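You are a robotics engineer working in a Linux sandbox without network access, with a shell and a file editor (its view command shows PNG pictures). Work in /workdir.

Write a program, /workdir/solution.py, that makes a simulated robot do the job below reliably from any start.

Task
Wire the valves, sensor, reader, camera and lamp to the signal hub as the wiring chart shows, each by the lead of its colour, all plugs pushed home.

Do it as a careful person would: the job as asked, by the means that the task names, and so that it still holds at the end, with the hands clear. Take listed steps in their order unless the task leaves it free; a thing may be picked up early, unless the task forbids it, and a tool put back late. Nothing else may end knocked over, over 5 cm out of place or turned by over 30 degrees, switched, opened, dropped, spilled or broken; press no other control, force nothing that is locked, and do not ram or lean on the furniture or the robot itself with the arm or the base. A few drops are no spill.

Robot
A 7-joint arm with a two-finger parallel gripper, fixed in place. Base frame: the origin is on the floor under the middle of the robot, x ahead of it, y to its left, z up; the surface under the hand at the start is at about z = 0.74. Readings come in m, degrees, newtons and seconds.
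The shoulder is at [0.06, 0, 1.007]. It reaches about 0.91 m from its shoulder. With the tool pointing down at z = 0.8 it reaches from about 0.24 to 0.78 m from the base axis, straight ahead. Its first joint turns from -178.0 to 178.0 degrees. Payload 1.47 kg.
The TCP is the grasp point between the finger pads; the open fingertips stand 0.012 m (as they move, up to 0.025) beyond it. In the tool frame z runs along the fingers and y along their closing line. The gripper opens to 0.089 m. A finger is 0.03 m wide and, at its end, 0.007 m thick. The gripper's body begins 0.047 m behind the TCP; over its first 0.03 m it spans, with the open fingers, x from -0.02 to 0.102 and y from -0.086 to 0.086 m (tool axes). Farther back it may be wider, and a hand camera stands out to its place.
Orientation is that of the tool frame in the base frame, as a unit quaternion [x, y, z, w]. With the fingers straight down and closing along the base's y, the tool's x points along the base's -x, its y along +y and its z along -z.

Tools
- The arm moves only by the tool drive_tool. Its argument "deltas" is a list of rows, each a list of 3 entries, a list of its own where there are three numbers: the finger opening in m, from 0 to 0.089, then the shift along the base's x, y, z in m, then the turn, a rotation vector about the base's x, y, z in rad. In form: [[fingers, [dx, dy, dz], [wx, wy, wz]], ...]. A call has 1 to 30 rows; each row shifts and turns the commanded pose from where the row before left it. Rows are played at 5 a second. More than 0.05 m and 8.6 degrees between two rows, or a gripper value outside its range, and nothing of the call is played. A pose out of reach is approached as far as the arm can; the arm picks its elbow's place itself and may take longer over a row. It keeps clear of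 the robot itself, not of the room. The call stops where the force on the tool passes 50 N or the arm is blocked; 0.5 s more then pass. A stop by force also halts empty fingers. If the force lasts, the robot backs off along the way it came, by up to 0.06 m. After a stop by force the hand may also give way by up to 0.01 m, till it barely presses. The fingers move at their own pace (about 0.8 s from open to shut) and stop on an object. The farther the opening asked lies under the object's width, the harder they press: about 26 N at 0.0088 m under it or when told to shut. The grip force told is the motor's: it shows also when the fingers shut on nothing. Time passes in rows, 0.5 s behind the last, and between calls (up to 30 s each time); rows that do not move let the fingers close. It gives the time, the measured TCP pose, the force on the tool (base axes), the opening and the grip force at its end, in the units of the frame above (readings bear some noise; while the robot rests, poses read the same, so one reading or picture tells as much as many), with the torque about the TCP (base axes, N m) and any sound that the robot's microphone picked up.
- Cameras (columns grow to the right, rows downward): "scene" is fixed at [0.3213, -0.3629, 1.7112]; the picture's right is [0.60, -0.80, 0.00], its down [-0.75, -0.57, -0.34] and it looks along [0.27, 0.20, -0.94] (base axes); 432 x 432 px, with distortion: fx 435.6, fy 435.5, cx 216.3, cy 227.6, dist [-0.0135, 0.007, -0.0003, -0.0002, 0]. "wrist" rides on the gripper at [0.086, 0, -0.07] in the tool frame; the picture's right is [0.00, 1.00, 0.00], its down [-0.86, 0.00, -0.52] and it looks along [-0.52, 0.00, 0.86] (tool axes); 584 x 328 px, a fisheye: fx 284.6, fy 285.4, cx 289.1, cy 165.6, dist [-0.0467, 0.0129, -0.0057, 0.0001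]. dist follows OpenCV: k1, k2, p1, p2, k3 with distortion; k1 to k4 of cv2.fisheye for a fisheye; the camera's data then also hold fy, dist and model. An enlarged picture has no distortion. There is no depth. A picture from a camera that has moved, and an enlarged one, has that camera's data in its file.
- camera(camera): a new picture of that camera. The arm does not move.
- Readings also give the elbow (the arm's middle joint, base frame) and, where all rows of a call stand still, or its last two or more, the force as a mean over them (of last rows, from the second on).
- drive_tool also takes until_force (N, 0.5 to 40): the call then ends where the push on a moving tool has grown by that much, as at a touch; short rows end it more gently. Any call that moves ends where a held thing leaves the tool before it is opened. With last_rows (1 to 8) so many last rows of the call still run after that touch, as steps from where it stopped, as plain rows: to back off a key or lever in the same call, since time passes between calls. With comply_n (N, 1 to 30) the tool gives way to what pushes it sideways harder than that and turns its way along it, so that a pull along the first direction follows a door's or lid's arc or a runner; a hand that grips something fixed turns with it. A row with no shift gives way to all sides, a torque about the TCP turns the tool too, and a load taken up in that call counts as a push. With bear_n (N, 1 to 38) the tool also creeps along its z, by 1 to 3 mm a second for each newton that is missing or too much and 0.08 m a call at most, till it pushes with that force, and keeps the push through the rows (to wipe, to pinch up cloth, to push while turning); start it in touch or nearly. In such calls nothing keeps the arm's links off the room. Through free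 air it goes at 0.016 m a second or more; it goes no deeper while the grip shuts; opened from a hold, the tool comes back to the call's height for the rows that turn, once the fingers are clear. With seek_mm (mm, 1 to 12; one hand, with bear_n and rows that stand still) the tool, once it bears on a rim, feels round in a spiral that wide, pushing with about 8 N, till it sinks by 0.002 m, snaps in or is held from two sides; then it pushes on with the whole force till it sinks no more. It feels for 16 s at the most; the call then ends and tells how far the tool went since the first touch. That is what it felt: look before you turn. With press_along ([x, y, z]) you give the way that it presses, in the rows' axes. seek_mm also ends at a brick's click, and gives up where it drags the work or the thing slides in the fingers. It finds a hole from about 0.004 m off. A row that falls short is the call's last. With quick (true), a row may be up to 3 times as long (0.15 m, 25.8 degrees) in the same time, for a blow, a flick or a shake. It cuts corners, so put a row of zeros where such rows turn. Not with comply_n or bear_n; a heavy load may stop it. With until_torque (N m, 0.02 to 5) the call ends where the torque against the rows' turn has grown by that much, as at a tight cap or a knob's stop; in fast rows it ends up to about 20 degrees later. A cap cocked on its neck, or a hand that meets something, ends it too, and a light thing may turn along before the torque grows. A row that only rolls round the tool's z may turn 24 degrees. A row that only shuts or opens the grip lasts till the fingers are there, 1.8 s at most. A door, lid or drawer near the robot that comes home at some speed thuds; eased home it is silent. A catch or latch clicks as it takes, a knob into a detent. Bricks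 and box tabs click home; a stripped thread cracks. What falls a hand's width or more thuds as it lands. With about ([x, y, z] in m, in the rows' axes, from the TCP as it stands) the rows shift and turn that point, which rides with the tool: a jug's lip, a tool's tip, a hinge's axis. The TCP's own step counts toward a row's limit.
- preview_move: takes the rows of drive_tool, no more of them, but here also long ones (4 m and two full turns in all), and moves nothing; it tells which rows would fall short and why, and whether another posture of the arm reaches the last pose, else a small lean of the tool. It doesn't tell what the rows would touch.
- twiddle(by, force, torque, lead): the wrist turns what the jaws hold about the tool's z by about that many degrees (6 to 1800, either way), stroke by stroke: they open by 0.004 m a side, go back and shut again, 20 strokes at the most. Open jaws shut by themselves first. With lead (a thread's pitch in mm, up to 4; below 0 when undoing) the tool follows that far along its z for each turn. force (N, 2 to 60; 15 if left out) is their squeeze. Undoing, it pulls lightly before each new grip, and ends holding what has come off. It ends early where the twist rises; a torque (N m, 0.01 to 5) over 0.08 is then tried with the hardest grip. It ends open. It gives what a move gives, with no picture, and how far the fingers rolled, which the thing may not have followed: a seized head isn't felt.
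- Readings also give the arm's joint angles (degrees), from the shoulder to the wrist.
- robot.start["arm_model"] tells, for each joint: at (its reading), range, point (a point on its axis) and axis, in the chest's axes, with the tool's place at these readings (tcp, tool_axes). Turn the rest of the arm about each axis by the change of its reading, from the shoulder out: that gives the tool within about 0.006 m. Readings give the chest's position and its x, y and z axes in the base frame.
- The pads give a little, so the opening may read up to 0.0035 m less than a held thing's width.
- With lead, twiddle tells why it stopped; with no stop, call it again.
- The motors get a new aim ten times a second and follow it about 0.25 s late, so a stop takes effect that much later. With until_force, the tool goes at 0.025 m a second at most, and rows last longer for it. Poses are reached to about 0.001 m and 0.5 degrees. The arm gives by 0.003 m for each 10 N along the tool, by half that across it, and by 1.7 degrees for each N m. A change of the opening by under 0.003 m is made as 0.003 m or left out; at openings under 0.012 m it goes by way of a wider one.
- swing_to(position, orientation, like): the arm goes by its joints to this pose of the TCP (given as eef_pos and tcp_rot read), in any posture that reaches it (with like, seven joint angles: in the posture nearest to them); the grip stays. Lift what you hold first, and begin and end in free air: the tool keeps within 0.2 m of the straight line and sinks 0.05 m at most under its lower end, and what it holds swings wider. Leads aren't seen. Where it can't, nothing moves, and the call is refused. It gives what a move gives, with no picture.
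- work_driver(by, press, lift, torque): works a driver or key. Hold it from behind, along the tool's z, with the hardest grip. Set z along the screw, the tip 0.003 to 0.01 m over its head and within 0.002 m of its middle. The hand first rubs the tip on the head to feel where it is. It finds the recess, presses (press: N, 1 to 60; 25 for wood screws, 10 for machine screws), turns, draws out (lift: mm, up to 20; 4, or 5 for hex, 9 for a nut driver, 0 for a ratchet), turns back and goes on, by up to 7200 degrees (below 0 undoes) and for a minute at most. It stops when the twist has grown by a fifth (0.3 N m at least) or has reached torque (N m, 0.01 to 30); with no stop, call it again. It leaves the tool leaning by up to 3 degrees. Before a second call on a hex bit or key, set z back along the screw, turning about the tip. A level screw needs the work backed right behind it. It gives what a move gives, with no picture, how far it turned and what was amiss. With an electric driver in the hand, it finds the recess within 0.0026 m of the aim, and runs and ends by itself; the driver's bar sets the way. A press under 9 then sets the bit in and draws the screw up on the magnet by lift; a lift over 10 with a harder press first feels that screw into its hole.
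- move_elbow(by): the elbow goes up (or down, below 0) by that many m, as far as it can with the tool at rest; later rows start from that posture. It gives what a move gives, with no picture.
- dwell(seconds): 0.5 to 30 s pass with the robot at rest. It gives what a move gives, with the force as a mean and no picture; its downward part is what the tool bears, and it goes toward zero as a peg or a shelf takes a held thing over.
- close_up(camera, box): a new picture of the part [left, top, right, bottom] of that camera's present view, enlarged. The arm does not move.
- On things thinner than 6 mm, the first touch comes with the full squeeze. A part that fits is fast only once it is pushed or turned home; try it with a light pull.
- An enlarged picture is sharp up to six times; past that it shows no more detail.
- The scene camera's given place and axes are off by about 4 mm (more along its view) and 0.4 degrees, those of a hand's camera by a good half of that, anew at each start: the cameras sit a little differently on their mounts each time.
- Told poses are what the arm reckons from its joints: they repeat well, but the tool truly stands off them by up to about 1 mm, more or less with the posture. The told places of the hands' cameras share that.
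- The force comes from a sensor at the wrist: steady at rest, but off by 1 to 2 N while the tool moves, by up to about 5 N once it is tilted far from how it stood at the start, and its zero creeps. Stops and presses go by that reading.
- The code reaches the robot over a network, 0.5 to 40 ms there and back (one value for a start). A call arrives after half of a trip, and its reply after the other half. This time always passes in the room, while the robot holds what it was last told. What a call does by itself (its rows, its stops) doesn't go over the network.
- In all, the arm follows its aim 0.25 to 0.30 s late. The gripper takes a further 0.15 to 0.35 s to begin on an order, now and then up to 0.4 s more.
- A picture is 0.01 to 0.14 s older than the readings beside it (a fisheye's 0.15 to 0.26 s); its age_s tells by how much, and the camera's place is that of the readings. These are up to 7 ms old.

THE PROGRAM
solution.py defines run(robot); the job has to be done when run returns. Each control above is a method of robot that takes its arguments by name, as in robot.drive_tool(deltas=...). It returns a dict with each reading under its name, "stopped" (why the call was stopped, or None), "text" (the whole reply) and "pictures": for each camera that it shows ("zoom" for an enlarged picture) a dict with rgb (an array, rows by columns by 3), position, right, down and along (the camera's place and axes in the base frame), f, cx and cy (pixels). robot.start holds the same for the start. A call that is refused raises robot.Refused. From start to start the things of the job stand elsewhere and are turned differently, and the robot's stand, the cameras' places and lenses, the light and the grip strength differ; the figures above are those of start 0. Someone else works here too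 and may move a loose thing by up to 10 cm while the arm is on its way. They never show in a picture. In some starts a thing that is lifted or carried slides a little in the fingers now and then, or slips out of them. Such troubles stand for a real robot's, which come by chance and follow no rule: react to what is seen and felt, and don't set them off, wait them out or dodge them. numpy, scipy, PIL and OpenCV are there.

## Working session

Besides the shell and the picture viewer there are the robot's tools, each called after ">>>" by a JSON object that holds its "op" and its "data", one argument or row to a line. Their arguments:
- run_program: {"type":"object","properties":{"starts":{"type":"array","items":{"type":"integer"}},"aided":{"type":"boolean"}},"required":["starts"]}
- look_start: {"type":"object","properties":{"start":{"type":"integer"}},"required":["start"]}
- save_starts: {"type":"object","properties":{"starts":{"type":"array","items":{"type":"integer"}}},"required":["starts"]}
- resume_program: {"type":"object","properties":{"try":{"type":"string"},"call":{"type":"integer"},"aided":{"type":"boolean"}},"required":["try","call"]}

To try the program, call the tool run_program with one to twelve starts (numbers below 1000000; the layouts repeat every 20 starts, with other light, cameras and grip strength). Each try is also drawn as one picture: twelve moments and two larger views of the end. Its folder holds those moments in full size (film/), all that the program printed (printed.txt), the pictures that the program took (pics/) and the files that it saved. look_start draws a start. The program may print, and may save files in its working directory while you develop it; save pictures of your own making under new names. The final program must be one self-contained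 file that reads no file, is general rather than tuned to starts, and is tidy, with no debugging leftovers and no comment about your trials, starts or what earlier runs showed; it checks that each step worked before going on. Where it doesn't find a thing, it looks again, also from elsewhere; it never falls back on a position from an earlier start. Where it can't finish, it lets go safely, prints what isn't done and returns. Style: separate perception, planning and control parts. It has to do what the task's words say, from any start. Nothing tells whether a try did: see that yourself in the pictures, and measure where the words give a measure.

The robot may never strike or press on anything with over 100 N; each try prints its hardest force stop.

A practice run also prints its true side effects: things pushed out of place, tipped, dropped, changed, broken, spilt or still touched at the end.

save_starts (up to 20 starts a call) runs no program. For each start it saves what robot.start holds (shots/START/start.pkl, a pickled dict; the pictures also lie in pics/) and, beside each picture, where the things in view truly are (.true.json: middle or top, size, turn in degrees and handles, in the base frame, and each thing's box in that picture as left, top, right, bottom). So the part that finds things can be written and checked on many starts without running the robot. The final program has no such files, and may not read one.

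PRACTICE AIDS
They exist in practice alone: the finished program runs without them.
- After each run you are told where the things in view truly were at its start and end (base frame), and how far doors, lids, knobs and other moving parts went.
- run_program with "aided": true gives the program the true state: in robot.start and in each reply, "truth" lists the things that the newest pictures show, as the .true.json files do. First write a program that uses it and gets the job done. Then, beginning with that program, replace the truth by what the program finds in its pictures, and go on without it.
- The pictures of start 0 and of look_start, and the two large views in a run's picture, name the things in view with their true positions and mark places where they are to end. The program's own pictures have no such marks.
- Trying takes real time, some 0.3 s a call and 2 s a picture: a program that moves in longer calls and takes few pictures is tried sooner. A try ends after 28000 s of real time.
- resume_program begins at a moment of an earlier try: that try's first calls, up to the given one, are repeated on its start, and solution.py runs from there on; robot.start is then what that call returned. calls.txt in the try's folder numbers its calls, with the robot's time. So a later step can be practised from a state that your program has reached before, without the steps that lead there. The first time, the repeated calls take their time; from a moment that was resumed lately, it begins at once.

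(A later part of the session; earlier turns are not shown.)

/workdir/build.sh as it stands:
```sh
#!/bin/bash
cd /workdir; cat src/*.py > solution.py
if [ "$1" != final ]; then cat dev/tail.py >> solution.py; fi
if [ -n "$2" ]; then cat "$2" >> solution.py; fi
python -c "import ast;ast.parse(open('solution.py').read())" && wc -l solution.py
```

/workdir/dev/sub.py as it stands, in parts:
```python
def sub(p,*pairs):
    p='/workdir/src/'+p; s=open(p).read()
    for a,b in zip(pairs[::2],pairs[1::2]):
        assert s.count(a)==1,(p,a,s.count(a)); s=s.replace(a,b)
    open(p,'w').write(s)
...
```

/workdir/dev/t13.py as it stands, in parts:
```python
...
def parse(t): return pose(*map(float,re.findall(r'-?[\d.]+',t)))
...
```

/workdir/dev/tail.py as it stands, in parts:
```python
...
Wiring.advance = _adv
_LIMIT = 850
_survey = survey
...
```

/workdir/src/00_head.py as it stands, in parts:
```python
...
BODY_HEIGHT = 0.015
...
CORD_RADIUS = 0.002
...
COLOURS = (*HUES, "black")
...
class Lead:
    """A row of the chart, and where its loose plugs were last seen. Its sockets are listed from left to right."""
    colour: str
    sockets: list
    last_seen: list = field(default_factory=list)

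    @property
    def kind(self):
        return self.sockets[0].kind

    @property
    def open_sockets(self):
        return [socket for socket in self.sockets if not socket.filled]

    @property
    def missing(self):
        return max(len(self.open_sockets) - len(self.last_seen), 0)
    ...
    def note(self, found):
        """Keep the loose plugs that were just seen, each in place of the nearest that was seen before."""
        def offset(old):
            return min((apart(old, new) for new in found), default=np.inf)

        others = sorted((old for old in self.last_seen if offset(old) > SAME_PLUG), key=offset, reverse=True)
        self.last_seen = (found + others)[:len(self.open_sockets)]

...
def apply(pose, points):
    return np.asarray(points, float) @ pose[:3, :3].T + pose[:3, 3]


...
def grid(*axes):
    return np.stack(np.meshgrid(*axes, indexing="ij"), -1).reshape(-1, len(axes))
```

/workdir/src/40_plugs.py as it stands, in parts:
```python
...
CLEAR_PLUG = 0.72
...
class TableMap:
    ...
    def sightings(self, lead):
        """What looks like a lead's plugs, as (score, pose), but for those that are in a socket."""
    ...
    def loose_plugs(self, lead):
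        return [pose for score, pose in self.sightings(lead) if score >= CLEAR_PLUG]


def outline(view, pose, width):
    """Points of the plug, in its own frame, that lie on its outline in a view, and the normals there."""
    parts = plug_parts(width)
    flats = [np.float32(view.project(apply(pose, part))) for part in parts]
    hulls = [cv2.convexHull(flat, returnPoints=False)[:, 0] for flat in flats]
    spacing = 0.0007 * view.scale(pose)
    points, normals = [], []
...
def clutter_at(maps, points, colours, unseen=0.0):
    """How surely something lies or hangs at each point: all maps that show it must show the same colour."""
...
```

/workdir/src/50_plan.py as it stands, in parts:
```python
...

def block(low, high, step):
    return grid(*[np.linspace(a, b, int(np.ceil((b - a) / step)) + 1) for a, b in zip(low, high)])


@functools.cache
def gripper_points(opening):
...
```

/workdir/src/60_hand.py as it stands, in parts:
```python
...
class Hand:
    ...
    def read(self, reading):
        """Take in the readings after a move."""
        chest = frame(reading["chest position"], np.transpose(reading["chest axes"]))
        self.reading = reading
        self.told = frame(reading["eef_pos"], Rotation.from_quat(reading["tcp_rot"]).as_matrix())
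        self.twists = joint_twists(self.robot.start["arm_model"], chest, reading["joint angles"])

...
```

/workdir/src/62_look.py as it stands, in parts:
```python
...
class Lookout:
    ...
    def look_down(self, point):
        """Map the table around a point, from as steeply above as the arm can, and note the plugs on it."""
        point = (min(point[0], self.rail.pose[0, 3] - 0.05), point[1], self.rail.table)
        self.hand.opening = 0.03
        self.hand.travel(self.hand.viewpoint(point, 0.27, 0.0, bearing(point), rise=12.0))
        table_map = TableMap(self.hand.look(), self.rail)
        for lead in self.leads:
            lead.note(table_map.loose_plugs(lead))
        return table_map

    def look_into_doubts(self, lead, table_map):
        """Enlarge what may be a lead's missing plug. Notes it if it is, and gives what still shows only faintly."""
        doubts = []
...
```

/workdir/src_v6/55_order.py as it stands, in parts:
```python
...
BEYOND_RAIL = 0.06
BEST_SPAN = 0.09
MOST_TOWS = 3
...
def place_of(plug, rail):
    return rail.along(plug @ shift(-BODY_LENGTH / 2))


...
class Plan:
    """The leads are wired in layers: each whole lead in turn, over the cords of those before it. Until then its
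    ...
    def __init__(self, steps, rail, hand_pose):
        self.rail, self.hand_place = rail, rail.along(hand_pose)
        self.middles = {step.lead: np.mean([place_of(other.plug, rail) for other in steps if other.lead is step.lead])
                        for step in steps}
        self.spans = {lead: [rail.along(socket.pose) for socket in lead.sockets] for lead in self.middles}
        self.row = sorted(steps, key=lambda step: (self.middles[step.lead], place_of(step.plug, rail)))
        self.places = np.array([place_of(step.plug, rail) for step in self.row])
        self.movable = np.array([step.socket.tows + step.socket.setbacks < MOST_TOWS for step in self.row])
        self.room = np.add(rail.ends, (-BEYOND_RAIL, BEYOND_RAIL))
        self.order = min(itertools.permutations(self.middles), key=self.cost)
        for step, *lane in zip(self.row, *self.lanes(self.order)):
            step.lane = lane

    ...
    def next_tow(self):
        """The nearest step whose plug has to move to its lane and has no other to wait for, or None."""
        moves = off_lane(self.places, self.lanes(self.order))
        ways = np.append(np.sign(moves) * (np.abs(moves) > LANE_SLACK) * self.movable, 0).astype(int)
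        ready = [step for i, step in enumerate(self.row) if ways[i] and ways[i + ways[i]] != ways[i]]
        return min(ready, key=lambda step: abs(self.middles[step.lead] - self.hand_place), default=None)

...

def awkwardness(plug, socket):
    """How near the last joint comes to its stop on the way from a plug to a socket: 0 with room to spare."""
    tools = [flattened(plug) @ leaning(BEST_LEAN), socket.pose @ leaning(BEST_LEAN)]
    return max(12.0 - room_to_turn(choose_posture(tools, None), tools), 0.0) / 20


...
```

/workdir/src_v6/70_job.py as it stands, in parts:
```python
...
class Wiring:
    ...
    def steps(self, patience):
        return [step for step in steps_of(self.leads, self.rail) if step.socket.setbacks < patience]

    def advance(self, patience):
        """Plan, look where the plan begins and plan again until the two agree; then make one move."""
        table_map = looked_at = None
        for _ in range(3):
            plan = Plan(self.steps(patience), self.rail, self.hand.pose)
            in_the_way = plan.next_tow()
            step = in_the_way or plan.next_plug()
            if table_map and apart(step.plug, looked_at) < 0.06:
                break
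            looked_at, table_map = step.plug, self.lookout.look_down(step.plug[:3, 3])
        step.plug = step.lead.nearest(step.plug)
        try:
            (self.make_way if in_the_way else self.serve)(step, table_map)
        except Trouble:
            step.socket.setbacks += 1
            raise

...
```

```bash
cd /workdir/dev && python - <<'EOF'
from sub import *
blk='''def block(low, high, step):
    return grid(*[np.linspace(a, b, int(np.ceil((b - a) / step)) + 1) for a, b in zip(low, high)])


'''
sub('50_plan.py',blk,'')
sub('00_head.py','''    return np.stack(np.meshgrid(*axes, indexing="ij"), -1).reshape(-1, len(axes))


''','''    return np.stack(np.meshgrid(*axes, indexing="ij"), -1).reshape(-1, len(axes))


'''+blk,
'''    """A row of the chart, and where its loose plugs were last seen. Its sockets are listed from left to right."""
    colour: str
    sockets: list
    last_seen: list = field(default_factory=list)
''','''    """A row of the chart, and where its loose plugs were last seen. Its sockets are listed from left to right.
    beneath holds the colours of the cords that it lay on at first, leap how far it is to go to get across them."""
    colour: str
    sockets: list
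    last_seen: list = field(default_factory=list)
    beneath: set = field(default_factory=set)
    leap: float = 0.0
''')
sub('40_plugs.py','''        return [pose for score, pose in self.sightings(lead) if score >= CLEAR_PLUG]
''','''        return [pose for score, pose in self.sightings(lead) if score >= CLEAR_PLUG]

    def cords_beneath(self, lead):
        """The colours of the other cords that show on both sides of one of a lead's loose plugs."""
        height = CORD_RADIUS - BODY_HEIGHT / 2
        left = block((-0.075, 0.006, height), (-0.01, 0.016, height), 0.002)
        return {colour for plug in self.loose_plugs(lead) for colour in set(COLOURS) - {lead.colour}
                if all(clutter_at([self], apply(plug, side), [colour]).sum() > 1.5 for side in (left, left * [1, -1, 1]))}
''')
sub('62_look.py','''            lead.note(table_map.loose_plugs(lead))
        return table_map
''','''            lead.note(table_map.loose_plugs(lead))
            if not any(socket.grips for socket in self.rail.sockets):
                lead.beneath |= table_map.cords_beneath(lead)
        return table_map
''')
sub('55_order.py','BEST_SPAN = 0.09','BEST_SPAN = 0.10',
'''        self.middles = {step.lead: np.mean([place_of(other.plug, rail) for other in steps if other.lead is step.lead])
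                        for step in steps}
''','''        self.middles = {lead: np.mean([place_of(step.plug, rail) + lead.leap * (not step.socket.tows)
                                       for step in steps if step.lead is lead]) for lead in (step.lead for step in steps)}
''','''def awkwardness(''','''def make_plan(steps, rail, hand_pose):
    """A Plan that drags no cord from under another lead's plugs: that lead is lifted across it first."""
    plan = Plan(steps, rail, hand_pose)
    tow = plan.next_tow()
    for lead in plan.order:
        if tow and tow.lead.colour in lead.beneath and not lead.leap:
            lead.leap = 2 * (plan.middles[tow.lead] - plan.middles[lead])
            return Plan(steps, rail, hand_pose)
    return plan


def awkwardness(''')
sub('70_job.py','plan = Plan(self.steps(patience)','plan = make_plan(self.steps(patience)')
EOF
cat sim.py | head -70
```

```text
from lib import *
KIND=dict(red=0,blue=0,green=0,yellow=1,black=2,purple=3)
SOCK=dict(red=(.297,.06),blue=(.253,.10),yellow=(.178,.02),black=(-.02,-.17),purple=(-.10,-.238),green=(-.06,-.306))
class Map:
    def __init__(s,rail,leads): s.rail=rail; s.leads=leads
def clutter_at(maps,points,colours,unseen=0):
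    out=np.zeros(len(points))
    for l in maps[0].leads:
        if l.colour in colours:
            for p in l.last_seen:
                x,y,_=apply(invert(p),points).T; out=np.maximum(out,((x<0)&(x>-.2)&(abs(y)<np.where(x>-.032,.009,.002))))
    return out
import lib; lib.clutter_at=clutter_at
def swung(plug,other):
    middle=apply(plug,(-.016,0,0)); bend=bend_between(level(other[:3,3],0),plug); sw=wrapped(bearing(middle[:2]-bend)-yaw_of(plug))
    return level(middle,yaw_of(plug)+.75*sw)@shift(.016)
L=pickle.load(open('layouts.pkl','rb')); tot=0
for k,(hub,plugs) in L.items():
    if len(sys.argv)>1 and k%2!=int(sys.argv[1]): continue
    leads=[]
    for c,ps in plugs.items():
        so=[Socket(level((.709,hub+o,.78),0),PLUG_KINDS[KIND[c]],'H' if abs(o)<.11 else 'D') for o in SOCK[c]]; leads.append(Lead(c,so,[level((*p[:2,3],.7475),yaw_of(p)) for p in ps]))
    ss=[s for l in leads for s in l.sockets]; rail=Rail(level((.709,hub,.78),0),[s for s in ss if s.name=='H'],[s for s in ss if s.name=='D'])
    nm=lambda s:dict(red='r',blue='b',yellow='y',black='k',purple='p',green='g')[s.lead.colour]+s.socket.name
    hand=level((.6,hub+.2,.9),0); out=''; t=time.time(); risk=0
    while any(l.open_sockets for l in leads):
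        plan=Plan(steps_of(leads,rail),rail,hand); v=plan.next_tow(); st=plan.next_plug()
        if v:
            boxes=rail_boxes(rail)+[b for s in plan.row if s is not v for b in plug_boxes(s.plug,s.lead.kind.width)]
            g=Grip(tool_around(v.plug,.742,.02,14),.027,.015,0); cords=list(present_cords(leads).values())
            spot=plan_spot(v,[s for s in plan.row if s is not v],g,cords,boxes,Map(rail,leads),posture_for_tow(v,g,rail,None)); v.socket.tows+=1; tot+=1
            d=(spot[:2,3]-v.plug[:2,3])*1e3; out+=f' {nm(v)}({d[0]:.0f},{d[1]:.0f}>{(.709-spot[0,3])*1e3:.0f},{place_of(spot,rail)*1e3:.0f},{yaw_of(spot):.0f})'; v.lead.forget(v.plug); m=v.lead.last_seen[0]; mid=apply(m,(-.016,0,0)); b=apply(m,(-.213,0,0))+(spot-v.plug)[:3,3]/2; v.lead.last_seen=[spot,level(mid,bearing(mid-b))@shift(.016)]; hand=spot; continue
        c=cover(present_cords(leads).values(),st.plug,st.lead.kind.width); a=awkwardness(st.plug,st.socket); risk+=c
        out+=' '+nm(st)+(f'[{c:.2f}]' if c>.12 else '')+(f'<{a:.1f}>' if a>.3 else '')
        st.socket.filled=True; st.lead.last_seen=[swung(p,st.socket.pose) for p in st.lead.last_seen if p is not st.plug]; hand=st.socket.pose
    print(k,f'r{risk:.1f}',out)
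print('tows',tot,time.time()-t)
```

```bash
cd /workdir/dev && sed -i 's/plan=Plan(steps_of/plan=make_plan(steps_of/; s/^    ss=\[s for l in leads/    if k==13: next(l for l in leads if l.colour=="red").beneath={"blue"}\n    ss=[s for l in leads/' sim.py && (OMP_NUM_THREADS=1 python sim.py 0 > s0.txt & OMP_NUM_THREADS=1 python sim.py 1 > s1.txt; wait; cat s0.txt s1.txt | sort -n | cut -c1-260); cd .. && ./build.sh dev && python -c "import ast;ast.parse(open('solution.py').read())"; grep -n "view_of\|_vo" dev/tail.py
```

```text
0 r0.0  bD(-20,121>60,379,24) bH(-27,129>60,334,9) rD(37,119>60,257,-1) rH(18,102>75,217,-15) pD pH kD kH gH gD yD yH rH rD bH bD
tows 58 22.158713340759277
tows 63 24.700061559677124
1 r0.0  bD(-13,87>60,378,27) bH(-28,91>60,332,16) rD(5,65>105,256,19) rH(10,75>90,214,11) kD(-14,14>75,-61,-7) gD(20,-46>90,-319,10) gH(20,-49>105,-272,17) pD pH kD kH gH gD yD yH rH rD bH bD
2 r0.0  bD(-39,128>90,379,45) bH(-37,134>60,339,28) rD(39,95>90,261,4) rH(48,102>90,215,-9) gD(-16,-12>60,-317,0) gH(-14,-21>60,-273,1) pD pH kD kH gH gD yD yH rH rD bH bD
3 r0.0  bD(-23,104>60,376,17) bH(-26,111>60,330,4) rD(26,94>105,260,5) rH(33,100>105,214,-7) gD(0,-15>60,-321,-20) gH(-16,-21>60,-277,-19) pD pH kD kH gH gD yD yH rH rD bH bD
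4 r0.0  bD(4,100>105,379,23) bH(9,106>90,334,10) rD(-16,91>75,259,28) rH(-10,89>60,214,13) gD(2,-41>60,-317,3) gH(9,-50>60,-274,7) pD pH kD kH gH gD yD yH rH rD bH bD
5 r0.0  bD(-21,68>60,376,18) bH(-28,78>60,334,9) rD(-3,92>60,258,-7) rH(1,95>75,212,-18) kH(-15,12>60,-19,15) kD(-27,19>60,-62,14) gD(21,-27>75,-326,15) gH(24,-24>90,-273,20) pD pH kD kH gH gD yD yH rH rD bH bD
6 r0.0  bD(29,94>90,377,13) bH(34,114>75,335,5) rD(28,87>60,256,-17) rH(25,103>75,213,-21) kH(-14,25>60,-17,8) kD(-18,34>60,-60,5) pH pD kD kH gH gD yD yH rH rD bH bD
7 r0.0  bD(22,112>75,379,25) bH(7,115>60,334,10) yD(-23,-19>60,24,6) kH(-36,-16>90,-63,1) gD(-4,-31>60,-340,-31) gH(-9,-35>45,-298,-22) pD(-18,-46>60,-253,-10) pH(-21,-56>60,-210,-5) rD rH bH bD yD yH kD kH pH pD gH gD
8 r0.0  bD(4,91>90,378,29) bH(13,93>60,331,19) rD(39,106>60,259,-9) rH(36,82>75,217,-16) gD(-13,-47>60,-319,-11) gH(-12,-53>60,-273,1) pD pH kD kH gH gD yD yH rH rD bH bD
9 r0.0  bD(25,93>90,379,23) bH(9,100>75,333,13) rD(36,102>60,258,-7) rH(40,85>75,213,-22) gD(-5,-14>60,-317,19) gH(-2,-18>75,-273,20) pD pH kD kH gH gD yD yH rH rD bH bD
10 r0.0  bD(20,79>60,379,-13) bH(27,80>75,333,-24) rD(-4,81>60,260,6) rH(1,88>60,214,-4) yD yH pD pH kD kH gH gD rH rD bH bD
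11 r0.0  bD(-44,85>165,379,48) bH(-22,80>120,332,35) rD(-23,89>60,257,17) rH(-28,99>60,216,5) gD(4,-32>75,-321,-3) gH(5,-37>75,-273,1) pD pH kD kH gH gD yD yH rH rD bH bD
12 r0.0  bD(-25,102>60,378,8) bH(-20,109>60,333,-4) rD(17,94>75,256,18) rH(25,106>60,216,7) gD(15,-97>105,-319,-11) gH(30,-103>105,-273,3) pD pH kD kH gH gD yD yH rH rD bH bD
13 r0.2  rD(47,160>75,344,19) rH(47,171>75,301,-1) gH(11,-16>60,-273,-16) pD pH kD kH gH gD yD yH bH[0.22] bD rH rD
14 r0.0  bD(-5,57>105,377,30) bH(4,63>75,335,22) rD(17,86>105,258,14) rH(14,97>105,217,3) kH(2,16>75,-16,5) kD(-1,24>75,-60,4) gD(-16,-44>135,-319,-27) gH(-12,-44>120,-274,-13) pD pH kD kH gH gD<0.6> yD yH rH rD bH bD
15 r0.0  bD(20,69>75,377,12) bH(17,80>75,336,3) rD(-31,89>90,261,41) rH(-27,99>60,224,32) gD(-0,-20>105,-318,-14) gH(5,-28>90,-274,-12) pH pD kD kH gH gD yD yH rH rD bH bD
16 r0.0  bD(65,106>75,377,-5) bH(70,111>90,332,-21) rD(-3,84>60,260,-14) rH(5,85>75,214,-24) gD(36,-38>90,-319,28) gH(38,-39>120,-277,35) pD pH kD kH gH gD yD yH rH rD bH bD
17 r0.0  bD(-6,76>60,379,25) bH(-20,80>60,332,15) rD(-2,79>60,259,10) rH(-1,85>60,213,-1) kH(2,16>60,-17,-8) kD(10,25>60,-61,-9) pD pH kD kH gH gD yD yH rH rD bH bD
18 r0.0  bD(-16,89>60,378,10) bH(-14,95>60,332,-1) rD(10,63>75,258,12) rH(6,74>75,216,5) gD(25,-32>60,-317,19) gH(32,-38>75,-274,24) pD pH kD kH gH gD yD yH rH rD bH bD
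19 r0.0  bD(4,106>150,380,20) bH(13,114>135,335,7) rD(-23,71>60,258,-7) rH(-8,79>60,216,-14) kD(-18,17>90,-61,-9) gD(17,-31>75,-321,-2) gH(19,-35>75,-273,2) pD pH kD kH gH gD yD yH rH rD bH bD
2137 solution.py
45:_view_of = Hand.view_of
46:def _vo(self, reply):
47:    v = _view_of(self, reply); v.n = _PIC[0]; return v
48:Hand.view_of = _vo
```

```bash
cd /workdir && sed -i 's/^_LIMIT = 850/_LIMIT = 700/' dev/tail.py && ./build.sh dev
```

```text
2137 solution.py
```

>>> {"op": "run_program", "data": {
  "starts": [113,107,119,120,121,123,124,126,129,130,134,138],
  "aided": true
}}

```text
start 113: the program ran to its end; ended at 867 s after 448 calls; force stops 0; side effects: none; picture: runs/020_start113/film.png
truly, at the start (base frame, m): red lead middle [0.456, 0.155, 0.743]; red plug middle [0.571, 0.184, 0.748], turned -90.0 degrees; red plug middle [0.572, 0.131, 0.747], turned -90.0 degrees; blue lead middle [0.549, 0.168, 0.744]; blue plug middle [0.635, 0.25, 0.747], turned -58.0 degrees; blue plug middle [0.661, 0.205, 0.747], turned -58.0 degrees; yellow lead middle [0.531, 0.084, 0.743]; yellow plug middle [0.654, 0.097, 0.747], turned -105.0 degrees; yellow plug middle [0.64, 0.046, 0.747], turned -105.0 degrees; black lead middle [0.487, -0.007, 0.743]; black plug middle [0.606, -0.01, 0.747], turned -104.0 degrees; black plug middle [0.593, -0.06, 0.747], turned -104.0 degrees; green lead middle [0.504, -0.26, 0.743]; green plug middle [0.622, -0.263, 0.747], turned -104.0 degrees; green plug middle [0.61, -0.313, 0.747], turned -104.0 degrees; purple lead middle [0.487, -0.149, 0.743]
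truly, at the end (base frame, m): red lead middle [0.596, 0.183, 0.764]; red plug middle [0.693, 0.302, 0.78], turned -90.0 degrees; red plug middle [0.693, 0.065, 0.78], turned -90.0 degrees; blue lead middle [0.584, 0.181, 0.761]; blue plug middle [0.693, 0.258, 0.78], turned -89.0 degrees; blue plug middle [0.693, 0.105, 0.78], turned -90.0 degrees; yellow lead middle [0.586, 0.096, 0.76]; yellow plug middle [0.695, 0.183, 0.78], turned -90.0 degrees; yellow plug middle [0.695, 0.025, 0.78], turned -90.0 degrees; black lead middle [0.583, -0.093, 0.761]; black plug middle [0.693, -0.015, 0.78], turned -89.0 degrees; black plug middle [0.693, -0.165, 0.78], turned -91.0 degrees; green lead middle [0.598, -0.172, 0.765]; green plug middle [0.693, -0.055, 0.78], turned -90.0 degrees; green plug middle [0.693, -0.3, 0.78], turned -91.0 degrees; purple lead middle [0.584, -0.174, 0.762]
(439.0,-0.3,1028.0 y0.5 p-20.0 r-0.1) F[-0.5  0.4  0. ] o22.7 j[  88   84 -132  138   70  101  125] 
    #445 swing_to 0 {'position': [0.44, 0.0, 1.03], 'like': [-85, 65, 85, 120, -80, 55, -130]} 8.8s t=860.2 (440.1,-0.3,1029.8 y-0.1 p-20.1 r0.0) F[-0.5  0.4  0.5] o22.7 j[-108   64  132  140  -56   78 -136] 
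    #446 drive_tool 13 {} 3.2s t=863.4 (692.2,303.6,921.6 y-0.1 p-7.7 r-0.2) F[0.34 0.42 0.07] o22.7 j[  -2   60   62   57  -56   81 -133] 
    #447 close_up 0 {'box': [239, 45, 341, 147]} 2.3s TRUE (693,302,780 y0 t90) (693,65,780 y0 t89)
  fit_seated_plug[pic447, (711.1,303.9,779.7 y-0.0 p0.0 r0.0), red] = [(711.2,303.6,780.0 y0.4 p0.4 r0.1), 0.8627] cpu0.4
  plug_at = (711.2,303.6,779.4 y0.4 p0.4 r0.1) cpu0.5
  examine = (711.2,303.6,779.4 y0.4 p0.4 r0.1) cpu0.5
  check = True cpu0.5
  audit = True cpu5.3
All plugs are home.
    #448 drive_tool 12 {} 3.4s t=867.0 (438.6,0.1,1027.2 y0.5 p-20.0 r-0.2) F[-0.6  0.6 -0.3] o22.7 j[-109   63  132  140  -56   78 -136] 
                                                                                                                                                                                                                                                                                                                                                                                                                                                                                                                                                                                                                                                                                                                                                                                                                                                                                                                                                                                                                                                                                                                                                                                                                                                                                                                                                                                                                                                                                                                                                            
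END 1792 s real

start 107: the program ran to its end; ended at 1394 s after 702 calls; force stops 0; side effects: none; picture: runs/020_start107/film.png
truly, at the start (base frame, m): red lead middle [0.48, 0.033, 0.744]; red plug middle [0.598, 0.018, 0.747], turned -107.0 degrees; red plug middle [0.579, -0.029, 0.747], turned -110.0 degrees; blue lead middle [0.5, 0.084, 0.744]; blue plug middle [0.596, 0.14, 0.747], turned -77.0 degrees; blue plug middle [0.626, 0.093, 0.747], turned -78.0 degrees; yellow lead middle [0.543, -0.129, 0.743]; yellow plug middle [0.656, -0.087, 0.747], turned -82.0 degrees; yellow plug middle [0.664, -0.139, 0.747], turned -82.0 degrees; black lead middle [0.525, -0.208, 0.743]; black plug middle [0.639, -0.177, 0.747], turned -87.0 degrees; black plug middle [0.641, -0.229, 0.747], turned -87.0 degrees; green lead middle [0.543, -0.367, 0.744]; green plug middle [0.657, -0.394, 0.747], turned -112.0 degrees; green plug middle [0.638, -0.44, 0.747], turned -117.0 degrees; purple lead middle [0.538, -0.305, 0.744]
truly, at the end (base frame, m): red lead middle [0.614, 0.015, 0.765]; red plug middle [0.693, 0.152, 0.78], turned -89.0 degrees; red plug middle [0.693, -0.085, 0.78], turned -90.0 degrees; blue lead middle [0.599, 0.034, 0.769]; blue plug middle [0.693, 0.108, 0.78], turned -90.0 degrees; blue plug middle [0.693, -0.044, 0.78], turned -91.0 degrees; yellow lead middle [0.585, -0.045, 0.758]; yellow plug middle [0.695, 0.033, 0.78], turned -90.0 degrees; yellow plug middle [0.695, -0.125, 0.78], turned -90.0 degrees; black lead middle [0.584, -0.239, 0.76]; black plug middle [0.693, -0.165, 0.78], turned -89.0 degrees; black plug middle [0.693, -0.315, 0.78], turned -91.0 degrees; green lead middle [0.583, -0.308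, 0.754]; green plug middle [0.693, -0.205, 0.78], turned -90.0 degrees; green plug middle [0.641, -0.472, 0.747], turned -153.0 degrees; purple lead middle [0.583, -0.313, 0.761]
 = True cpu0.3
  audit = False cpu4.9
> work_round [6] [2569s]
Traceback (most recent call last):
  File "solution.py", line 2135, in run
    try: _run(_Robot(robot))
         ~~~~^^^^^^^^^^^^^^^
  File "solution.py", line 2033, in run
    Wiring(hand, rail, leads).run()
    ~~~~~~~~~~~~~~~~~~~~~~~~~~~~~^^
  File "solution.py", line 2095, in g
    try: r = f(*a, **k)
             ~^^^^^^^^^
  File "solution.py", line 2021, in run
    self.work_round(number * SETBACKS_PER_ROUND)
    ~~~~~~~~~~~~~~~^^^^^^^^^^^^^^^^^^^^^^^^^^^^^
  File "solution.py", line 2095, in g
    try: r = f(*a, **k)
             ~^^^^^^^^^
  File "solution.py", line 2017, in work_round
    attempt(self.advance, patience)
    ~~~~~~~^^^^^^^^^^^^^^^^^^^^^^^^
  File "solution.py", line 184, in attempt
    return step(*arguments)
  File "solution.py", line 2115, in _adv
    if _N[0] > _LIMIT: raise SystemError('time limit')
                       ^^^^^^^^^^^^^^^^^^^^^^^^^^^^^^^
SystemError: time limit
                                                                                                                                                                                                                                                                                                                                                                                                                                                                                                                                                                                                                                                                                                                                                                                                                                                                                                                                                                                                                                                                                                                                                                                                                                                                                     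                                                                                                                                                                                                                                                                       
END 2569 s real

start 119: the program ran to its end; ended at 968 s after 504 calls; force stops 0; side effects: none; picture: runs/020_start119/film.png
truly, at the start (base frame, m): red lead middle [0.536, 0.189, 0.743]; red plug middle [0.656, 0.197, 0.747], turned -106.0 degrees; red plug middle [0.642, 0.147, 0.747], turned -106.0 degrees; blue lead middle [0.427, 0.244, 0.743]; blue plug middle [0.539, 0.284, 0.747], turned -83.0 degrees; blue plug middle [0.545, 0.232, 0.747], turned -83.0 degrees; yellow lead middle [0.525, 0.034, 0.743]; yellow plug middle [0.633, 0.088, 0.747], turned -75.0 degrees; yellow plug middle [0.646, 0.038, 0.747], turned -79.0 degrees; black lead middle [0.515, -0.019, 0.745]; black plug middle [0.634, -0.02, 0.747], turned -102.0 degrees; black plug middle [0.621, -0.07, 0.747], turned -101.0 degrees; green lead middle [0.484, -0.262, 0.743]; green plug middle [0.599, -0.232, 0.747], turned -88.0 degrees; green plug middle [0.601, -0.284, 0.747], turned -88.0 degrees; purple lead middle [0.513, -0.154, 0.743]
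truly, at the end (base frame, m): red lead middle [0.597, 0.181, 0.763]; red plug middle [0.693, 0.302, 0.78], turned -90.0 degrees; red plug middle [0.693, 0.065, 0.78], turned -90.0 degrees; blue lead middle [0.584, 0.18, 0.761]; blue plug middle [0.693, 0.258, 0.78], turned -90.0 degrees; blue plug middle [0.693, 0.105, 0.78], turned -90.0 degrees; yellow lead middle [0.585, 0.105, 0.76]; yellow plug middle [0.695, 0.183, 0.78], turned -90.0 degrees; yellow plug middle [0.695, 0.025, 0.78], turned -90.0 degrees; black lead middle [0.583, -0.089, 0.761]; black plug middle [0.693, -0.015, 0.78], turned -89.0 degrees; black plug middle [0.693, -0.165, 0.78], turned -91.0 degrees; green lead middle [0.597, -0.176, 0.767]; green plug middle [0.693, -0.055, 0.78], turned -90.0 degrees; green plug middle [0.693, -0.301, 0.78], turned -90.0 degrees; purple lead middle [0.583, -0.161, 0.76]
 (439.7,1.9,1027.3 y-0.3 p-19.7 r-0.3) F[-0.1  0.3 -0.2] o22.7 j[  85   88 -133  137   72  106  125] 
    #501 swing_to 0 {'position': [0.44, 0.0, 1.03], 'like': [-85, 65, 85, 120, -80, 55, -130]} 10.2s t=960.9 (440.3,0.0,1029.8 y0.0 p-20.0 r0.0) F[0.4 0.5 0.2] o22.7 j[-107   64  132  139  -56   79 -136] 
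    #502 drive_tool 13 {} 2.7s t=964.0 (690.1,299.3,923.0 y-0.3 p-7.9 r0.0) F[ 0.52  0.15 -0.31] o22.7 j[  -3   59   63   60  -56   80 -132] 
    #503 close_up 0 {'box': [238, 45, 338, 145]} 1.9s TRUE (693,302,780 y0 t89) (693,65,780 y0 t89)
  fit_seated_plug[pic503, (709.0,300.3,782.2 y-0.1 p0.0 r0.0), red] = [(709.4,299.7,782.1 y0.2 p0.6 r0.0), 0.8366] cpu0.3
  plug_at = (709.4,299.7,779.6 y0.2 p0.6 r0.0) cpu0.5
  examine = (709.4,299.7,779.6 y0.2 p0.6 r0.0) cpu0.5
  check = True cpu0.5
  audit = True cpu4.9
All plugs are home.
    #504 drive_tool 12 {} 4.1s t=967.5 (439.2,-0.5,1028.0 y0.1 p-20.0 r-0.1) F[ 0.2  0.4 -0.1] o22.7 j[-108   64  132  140  -56   78 -136] 
                                                                                                                                                                                                                                                                                                                                                                                                                                                                                                                                                                                                                                                                                                                                                                                                                                                                                                                                                                                                                                                                                                                                                                                                                                                                                                                                                                                                                                                                                                                                                            
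END 1861 s real

start 120: the program ran to its end; ended at 849 s after 451 calls; force stops 0; side effects: none; picture: runs/020_start120/film.png
truly, at the start (base frame, m): red lead middle [0.487, 0.058, 0.743]; red plug middle [0.596, 0.047, 0.747], turned -107.0 degrees; red plug middle [0.602, 0.024, 0.747], turned -101.0 degrees; blue lead middle [0.543, 0.125, 0.743]; blue plug middle [0.653, 0.168, 0.747], turned -82.0 degrees; blue plug middle [0.66, 0.116, 0.747], turned -82.0 degrees; yellow lead middle [0.527, -0.035, 0.743]; yellow plug middle [0.646, -0.015, 0.747], turned -93.0 degrees; yellow plug middle [0.643, -0.067, 0.747], turned -93.0 degrees; black lead middle [0.498, -0.149, 0.743]; black plug middle [0.61, -0.108, 0.747], turned -82.0 degrees; black plug middle [0.616, -0.159, 0.747], turned -82.0 degrees; green lead middle [0.54, -0.42, 0.743]; green plug middle [0.645, -0.365, 0.747], turned -75.0 degrees; green plug middle [0.658, -0.415, 0.747], turned -75.0 degrees; purple lead middle [0.472, -0.25, 0.743]
truly, at the end (base frame, m): red lead middle [0.596, 0.083, 0.763]; red plug middle [0.693, 0.202, 0.78], turned -90.0 degrees; red plug middle [0.693, -0.035, 0.78], turned -90.0 degrees; blue lead middle [0.584, 0.081, 0.762]; blue plug middle [0.693, 0.158, 0.781], turned -90.0 degrees; blue plug middle [0.693, 0.005, 0.78], turned -90.0 degrees; yellow lead middle [0.585, 0.004, 0.76]; yellow plug middle [0.695, 0.083, 0.78], turned -90.0 degrees; yellow plug middle [0.695, -0.075, 0.78], turned -90.0 degrees; black lead middle [0.583, -0.193, 0.762]; black plug middle [0.693, -0.115, 0.78], turned -89.0 degrees; black plug middle [0.693, -0.265, 0.78], turned -90.0 degrees; green lead middle [0.597, -0.272,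 0.765]; green plug middle [0.693, -0.155, 0.78], turned -90.0 degrees; green plug middle [0.693, -0.401, 0.78], turned -91.0 degrees; purple lead middle [0.584, -0.274, 0.762]
lug[pic447, (709.5,157.4,781.3 y0.0 p0.0 r0.0), blue] = [(709.7,157.4,781.2 y0.1 p0.8 r0.1), 0.9842] cpu0.3
  plug_at = (709.7,157.4,779.5 y0.1 p0.8 r0.1) cpu0.4
  examine = (709.7,157.4,779.5 y0.1 p0.8 r0.1) cpu0.4
  check = True cpu0.4
> check [red, D] [1768s]
> examine [red, D] [1768s]
> plug_at [red, D] [1768s]
    #448 drive_tool 4 {} 1.7s t=845.5 (705.7,202.7,920.5 y0.0 p-1.9 r0.0) F[ 0.01  0.12 -0.25] o22.7 j[ 50  70 -84  57  70  94 173] 
    #449 close_up 0 {'box': [241, 43, 343, 145]} 2.3s TRUE (693,202,780 y0 t90) (693,-35,780 y0 t89)
  fit_seated_plug[pic449, (709.5,201.4,781.3 y0.0 p0.0 r0.0), red] = [(709.7,201.5,781.2 y0.4 p0.7 r0.2), 0.9038] cpu0.3
  plug_at = (709.7,201.5,779.5 y0.4 p0.7 r0.2) cpu0.4
  examine = (709.7,201.5,779.5 y0.4 p0.7 r0.2) cpu0.4
  check = True cpu0.4
  audit = True cpu5.2
All plugs are home.
    #450 drive_tool 11 {} 2.9s t=848.8 (439.2,-0.2,1030.1 y0.3 p-20.3 r0.1) F[ 0.3 -0.8 -0.5] o22.7 j[ 103   69 -131  139   60   84  132] 
                                                                                                                                                                                                                                                                                                                                                                                                                                                                                                                                                                                                                                                                                                                                                                                                                                                                                                                                                                                                                                                                                                                                                                                                                                                                                        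                                                                                                                                                                                                                                                                    
END 1776 s real

start 121: the program ran to its end; ended at 906 s after 493 calls; force stops 0; side effects: none; picture: runs/020_start121/film.png
truly, at the start (base frame, m): red lead middle [0.475, 0.049, 0.743]; red plug middle [0.583, 0.097, 0.747], turned -79.0 degrees; red plug middle [0.593, 0.046, 0.747], turned -79.0 degrees; blue lead middle [0.543, 0.14, 0.743]; blue plug middle [0.646, 0.198, 0.747], turned -74.0 degrees; blue plug middle [0.661, 0.148, 0.747], turned -74.0 degrees; yellow lead middle [0.535, -0.016, 0.743]; yellow plug middle [0.655, 0.002, 0.747], turned -94.0 degrees; yellow plug middle [0.651, -0.049, 0.747], turned -94.0 degrees; black lead middle [0.522, -0.128, 0.743]; black plug middle [0.64, -0.12, 0.747], turned -99.0 degrees; black plug middle [0.632, -0.171, 0.747], turned -99.0 degrees; green lead middle [0.465, -0.379, 0.743]; green plug middle [0.569, -0.321, 0.747], turned -73.0 degrees; green plug middle [0.583, -0.371, 0.747], turned -73.0 degrees; purple lead middle [0.534, -0.224, 0.743]
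truly, at the end (base frame, m): red lead middle [0.596, 0.083, 0.763]; red plug middle [0.693, 0.202, 0.78], turned -90.0 degrees; red plug middle [0.693, -0.035, 0.78], turned -91.0 degrees; blue lead middle [0.584, 0.081, 0.762]; blue plug middle [0.693, 0.158, 0.78], turned -90.0 degrees; blue plug middle [0.693, 0.005, 0.78], turned -90.0 degrees; yellow lead middle [0.585, 0.005, 0.76]; yellow plug middle [0.695, 0.083, 0.78], turned -90.0 degrees; yellow plug middle [0.695, -0.075, 0.78], turned -90.0 degrees; black lead middle [0.583, -0.19, 0.761]; black plug middle [0.693, -0.115, 0.781], turned -90.0 degrees; black plug middle [0.693, -0.265, 0.78], turned -91.0 degrees; green lead middle [0.597, -0.276, 0.766]; green plug middle [0.693, -0.155, 0.78], turned -89.0 degrees; green plug middle [0.693, -0.4, 0.78], turned -91.0 degrees; purple lead middle [0.583, -0.262, 0.76]
lug[pic489, (708.5,158.7,779.6 y-0.0 p0.0 r0.0), blue] = [(708.6,158.4,779.7 y-0.2 p0.9 r0.1), 0.9491] cpu0.3
  plug_at = (708.6,158.4,779.2 y-0.2 p0.9 r0.1) cpu0.4
  examine = (708.6,158.4,779.2 y-0.2 p0.9 r0.1) cpu0.4
  check = True cpu0.4
> check [red, D] [1920s]
> examine [red, D] [1920s]
> plug_at [red, D] [1920s]
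    #490 drive_tool 4 {} 2.0s t=902.2 (705.9,203.1,920.6 y0.3 p-1.9 r0.5) F[0.26 0.35 0.47] o22.8 j[ 49  63 -70  58  57  87 175] 
    #491 close_up 0 {'box': [236, 42, 338, 144]} 2.2s TRUE (693,202,780 y0 t89) (693,-35,780 y-1 t89)
  fit_seated_plug[pic491, (708.6,202.7,780.2 y-0.0 p0.0 r0.0), red] = [(708.6,202.3,780.3 y0.2 p1.4 r0.2), 0.9032] cpu0.3
  plug_at = (708.6,202.3,779.2 y0.2 p1.4 r0.2) cpu0.4
  examine = (708.6,202.3,779.2 y0.2 p1.4 r0.2) cpu0.4
  check = True cpu0.4
  audit = True cpu5.2
All plugs are home.
    #492 drive_tool 11 {} 3.8s t=905.6 (439.3,0.7,1030.5 y0.2 p-20.3 r-0.0) F[1.  0.6 0.5] o22.8 j[ 108   64 -132  140   56   78  136] 
                                                                                                                                                                                                                                                                                                                                                                                                                                                                                                                                                                                                                                                                                                                                                                                                                                                                                                                                                                                                                                                                                                                                                                                                                                                                                                                                                                                                                                                                                                                                                            
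END 1929 s real

start 123: the program ran to its end; ended at 883 s after 472 calls; force stops 0; side effects: none; picture: runs/020_start123/film.png
truly, at the start (base frame, m): red lead middle [0.444, 0.106, 0.743]; red plug middle [0.562, 0.119, 0.747], turned -97.0 degrees; red plug middle [0.556, 0.067, 0.747], turned -97.0 degrees; blue lead middle [0.542, 0.192, 0.743]; blue plug middle [0.656, 0.225, 0.747], turned -87.0 degrees; blue plug middle [0.659, 0.173, 0.747], turned -87.0 degrees; yellow lead middle [0.541, -0.007, 0.743]; yellow plug middle [0.652, 0.042, 0.747], turned -78.0 degrees; yellow plug middle [0.662, -0.009, 0.747], turned -78.0 degrees; black lead middle [0.517, -0.137, 0.744]; black plug middle [0.604, -0.053, 0.747], turned -59.0 degrees; black plug middle [0.631, -0.107, 0.748], turned -60.0 degrees; green lead middle [0.531, -0.297, 0.743]; green plug middle [0.649, -0.308, 0.747], turned -108.0 degrees; green plug middle [0.633, -0.357, 0.747], turned -108.0 degrees; purple lead middle [0.535, -0.149, 0.745]
truly, at the end (base frame, m): red lead middle [0.596, 0.133, 0.763]; red plug middle [0.693, 0.252, 0.78], turned -89.0 degrees; red plug middle [0.693, 0.015, 0.78], turned -91.0 degrees; blue lead middle [0.584, 0.131, 0.762]; blue plug middle [0.693, 0.208, 0.78], turned -90.0 degrees; blue plug middle [0.693, 0.055, 0.78], turned -90.0 degrees; yellow lead middle [0.585, 0.055, 0.76]; yellow plug middle [0.695, 0.133, 0.78], turned -90.0 degrees; yellow plug middle [0.695, -0.025, 0.78], turned -90.0 degrees; black lead middle [0.587, -0.157, 0.761]; black plug middle [0.693, -0.065, 0.781], turned -90.0 degrees; black plug middle [0.693, -0.215, 0.78], turned -90.0 degrees; green lead middle [0.597, -0.227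, 0.767]; green plug middle [0.693, -0.105, 0.78], turned -90.0 degrees; green plug middle [0.693, -0.351, 0.781], turned -90.0 degrees; purple lead middle [0.588, -0.19, 0.762]
, (710.1,206.0,782.5 y-0.0 p0.0 r0.0), blue] = [(710.4,206.2,782.3 y-0.1 p-0.1 r0.2), 0.9223] cpu0.4
  plug_at = (710.4,206.2,779.2 y-0.1 p-0.1 r0.2) cpu0.5
  examine = (710.4,206.2,779.2 y-0.1 p-0.1 r0.2) cpu0.5
  check = True cpu0.5
> check [red, D] [1790s]
> examine [red, D] [1790s]
> plug_at [red, D] [1790s]
    #469 drive_tool 4 {} 1.7s t=879.8 (697.6,251.4,920.3 y0.1 p-5.0 r-0.1) F[0.14 0.5  0.51] o22.9 j[  55   82 -104   58   90  101  175] 
    #470 close_up 0 {'box': [234, 46, 336, 148]} 1.7s TRUE (693,252,780 y1 t90) (693,15,780 y-1 t89)
  fit_seated_plug[pic470, (710.1,249.9,781.2 y-0.0 p0.0 r0.0), red] = [(710.4,250.1,781.1 y0.5 p0.3 r0.1), 0.8247] cpu0.3
  plug_at = (710.4,250.1,779.3 y0.5 p0.3 r0.1) cpu0.4
  examine = (710.4,250.1,779.3 y0.5 p0.3 r0.1) cpu0.4
  check = True cpu0.4
  audit = True cpu5.1
All plugs are home.
    #471 drive_tool 11 {} 2.7s t=883.1 (439.8,0.1,1030.1 y-0.1 p-20.0 r0.4) F[0.5 0.2 0. ] o22.9 j[  88   84 -133  137   70  102  126] 
                                                                                                                                                                                                                                                                                                                                                                                                                                                                                                                                                                                                                                                                                                                                                                                                                                                                                                                                                                                                                                                                                                                                                                                                                                                                                       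                                                                                                                                                                                                                                                                     
END 1797 s real

start 124: the program ran to its end; ended at 912 s after 499 calls; force stops 0; side effects: none; picture: runs/020_start124/film.png
truly, at the start (base frame, m): red lead middle [0.527, -0.026, 0.744]; red plug middle [0.634, 0.025, 0.747], turned -74.0 degrees; red plug middle [0.643, -0.018, 0.747], turned -76.0 degrees; blue lead middle [0.475, 0.089, 0.743]; blue plug middle [0.584, 0.136, 0.747], turned -79.0 degrees; blue plug middle [0.594, 0.085, 0.747], turned -79.0 degrees; yellow lead middle [0.521, -0.087, 0.744]; yellow plug middle [0.637, -0.069, 0.747], turned -93.0 degrees; yellow plug middle [0.64, -0.117, 0.747], turned -92.0 degrees; black lead middle [0.513, -0.22, 0.743]; black plug middle [0.615, -0.159, 0.747], turned -72.0 degrees; black plug middle [0.631, -0.208, 0.747], turned -72.0 degrees; green lead middle [0.513, -0.414, 0.743]; green plug middle [0.624, -0.372, 0.747], turned -82.0 degrees; green plug middle [0.631, -0.424, 0.747], turned -82.0 degrees; purple lead middle [0.505, -0.322, 0.743]
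truly, at the end (base frame, m): red lead middle [0.597, 0.034, 0.761]; red plug middle [0.693, 0.152, 0.78], turned -90.0 degrees; red plug middle [0.693, -0.085, 0.78], turned -90.0 degrees; blue lead middle [0.584, 0.031, 0.761]; blue plug middle [0.693, 0.108, 0.78], turned -90.0 degrees; blue plug middle [0.693, -0.045, 0.78], turned -90.0 degrees; yellow lead middle [0.585, -0.045, 0.76]; yellow plug middle [0.695, 0.033, 0.78], turned -90.0 degrees; yellow plug middle [0.696, -0.125, 0.78], turned -90.0 degrees; black lead middle [0.584, -0.24, 0.761]; black plug middle [0.693, -0.165, 0.78], turned -90.0 degrees; black plug middle [0.693, -0.315, 0.78], turned -91.0 degrees; green lead middle [0.597, -0.327, 0.766]; green plug middle [0.693, -0.205, 0.78], turned -89.0 degrees; green plug middle [0.693, -0.451, 0.78], turned -90.0 degrees; purple lead middle [0.583, -0.312, 0.76]
6, (709.5,107.3,781.4 y-0.1 p0.0 r0.0), blue] = [(709.9,106.1,781.2 y-0.3 p0.2 r0.4), 0.9586] cpu0.3
  plug_at = (709.9,106.1,779.3 y-0.3 p0.2 r0.4) cpu0.4
  examine = (709.9,106.1,779.3 y-0.3 p0.2 r0.4) cpu0.4
  check = True cpu0.4
> check [red, D] [1904s]
> examine [red, D] [1904s]
> plug_at [red, D] [1904s]
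    #497 drive_tool 4 {} 3.3s t=909.2 (704.1,152.3,918.5 y-0.0 p-1.9 r0.3) F[-0.2   0.47  0.23] o22.8 j[ 46  55 -60  66  46  80 172] 
    #498 close_up 0 {'box': [236, 43, 340, 147]} 2.0s TRUE (693,152,780 y0 t89) (693,-85,780 y0 t89)
  fit_seated_plug[pic498, (709.6,151.2,781.4 y-0.1 p0.0 r0.0), red] = [(709.8,151.2,781.2 y-0.1 p0.6 r0.2), 0.8194] cpu0.3
  plug_at = (709.8,151.2,779.3 y-0.1 p0.6 r0.2) cpu0.4
  examine = (709.8,151.2,779.3 y-0.1 p0.6 r0.2) cpu0.4
  check = True cpu0.4
  audit = True cpu5.2
All plugs are home.
    #499 drive_tool 10 {} 3.8s t=912.2 (439.4,2.0,1027.9 y0.2 p-20.0 r-0.0) F[-0.3  1.2  0.4] o22.8 j[ 127   49 -139  142   40   63  148] 
                                                                                                                                                                                                                                                                                                                                                                                                                                                                                                                                                                                                                                                                                                                                                                                                                                                                                                                                                                                                                                                                                                                                                                                                                                                                                                                                                                                                                                                                                                                                                            
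END 1914 s real

start 126: the program ran to its end; ended at 907 s after 488 calls; force stops 0; side effects: none; picture: runs/020_start126/film.png
truly, at the start (base frame, m): red lead middle [0.495, 0.143, 0.743]; red plug middle [0.607, 0.128, 0.747], turned -119.0 degrees; red plug middle [0.595, 0.07, 0.747], turned -112.0 degrees; blue lead middle [0.463, 0.205, 0.744]; blue plug middle [0.574, 0.242, 0.747], turned -89.0 degrees; blue plug middle [0.584, 0.181, 0.748], turned -86.0 degrees; yellow lead middle [0.5, -0.004, 0.743]; yellow plug middle [0.615, 0.032, 0.747], turned -85.0 degrees; yellow plug middle [0.619, -0.02, 0.747], turned -85.0 degrees; black lead middle [0.534, -0.12, 0.743]; black plug middle [0.647, -0.085, 0.747], turned -86.0 degrees; black plug middle [0.651, -0.137, 0.747], turned -86.0 degrees; green lead middle [0.516, -0.349, 0.743]; green plug middle [0.629, -0.313, 0.747], turned -85.0 degrees; green plug middle [0.633, -0.364, 0.747], turned -85.0 degrees; purple lead middle [0.533, -0.218, 0.743]
truly, at the end (base frame, m): red lead middle [0.596, 0.134, 0.763]; red plug middle [0.693, 0.252, 0.78], turned -90.0 degrees; red plug middle [0.693, 0.015, 0.78], turned -90.0 degrees; blue lead middle [0.584, 0.131, 0.762]; blue plug middle [0.693, 0.208, 0.781], turned -90.0 degrees; blue plug middle [0.693, 0.055, 0.78], turned -90.0 degrees; yellow lead middle [0.585, 0.055, 0.76]; yellow plug middle [0.695, 0.133, 0.78], turned -90.0 degrees; yellow plug middle [0.695, -0.025, 0.78], turned -90.0 degrees; black lead middle [0.583, -0.143, 0.762]; black plug middle [0.693, -0.065, 0.78], turned -89.0 degrees; black plug middle [0.693, -0.215, 0.78], turned -90.0 degrees; green lead middle [0.598, -0.222, 0.764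]; green plug middle [0.693, -0.105, 0.78], turned -90.0 degrees; green plug middle [0.693, -0.35, 0.78], turned -91.0 degrees; purple lead middle [0.584, -0.225, 0.762]
ic483, (708.1,208.3,782.4 y-0.0 p0.0 r0.0), blue] = [(708.4,207.9,782.3 y0.1 p0.4 r0.1), 0.9832] cpu0.3
  plug_at = (708.4,207.9,780.1 y0.1 p0.4 r0.1) cpu0.4
  examine = (708.4,207.9,780.1 y0.1 p0.4 r0.1) cpu0.4
  check = True cpu0.4
> check [red, D] [1780s]
> examine [red, D] [1780s]
> plug_at [red, D] [1780s]
    #484 drive_tool 4 {} 1.6s t=903.5 (697.9,250.1,922.1 y0.1 p-4.9 r-0.1) F[-0.17  0.21  0.67] o22.7 j[  54   82 -106   58   92  103  175] 
    #485 close_up 0 {'box': [241, 44, 343, 146]} 2.0s TRUE (693,252,780 y0 t90) (693,15,780 y0 t89)
  fit_seated_plug[pic485, (708.1,252.3,782.7 y-0.0 p0.0 r0.0), red] = [(708.5,251.1,782.5 y0.1 p0.3 r0.2), 0.9416] cpu0.3
  plug_at = (708.5,251.1,780.0 y0.1 p0.3 r0.2) cpu0.4
  examine = (708.5,251.1,780.0 y0.1 p0.3 r0.2) cpu0.5
  check = True cpu0.5
  audit = True cpu5.0
All plugs are home.
    #486 drive_tool 11 {} 2.8s t=906.8 (440.1,0.8,1031.4 y0.3 p-20.0 r0.1) F[0.4 0.3 0.4] o22.7 j[  86   86 -133  137   71  105  125] 
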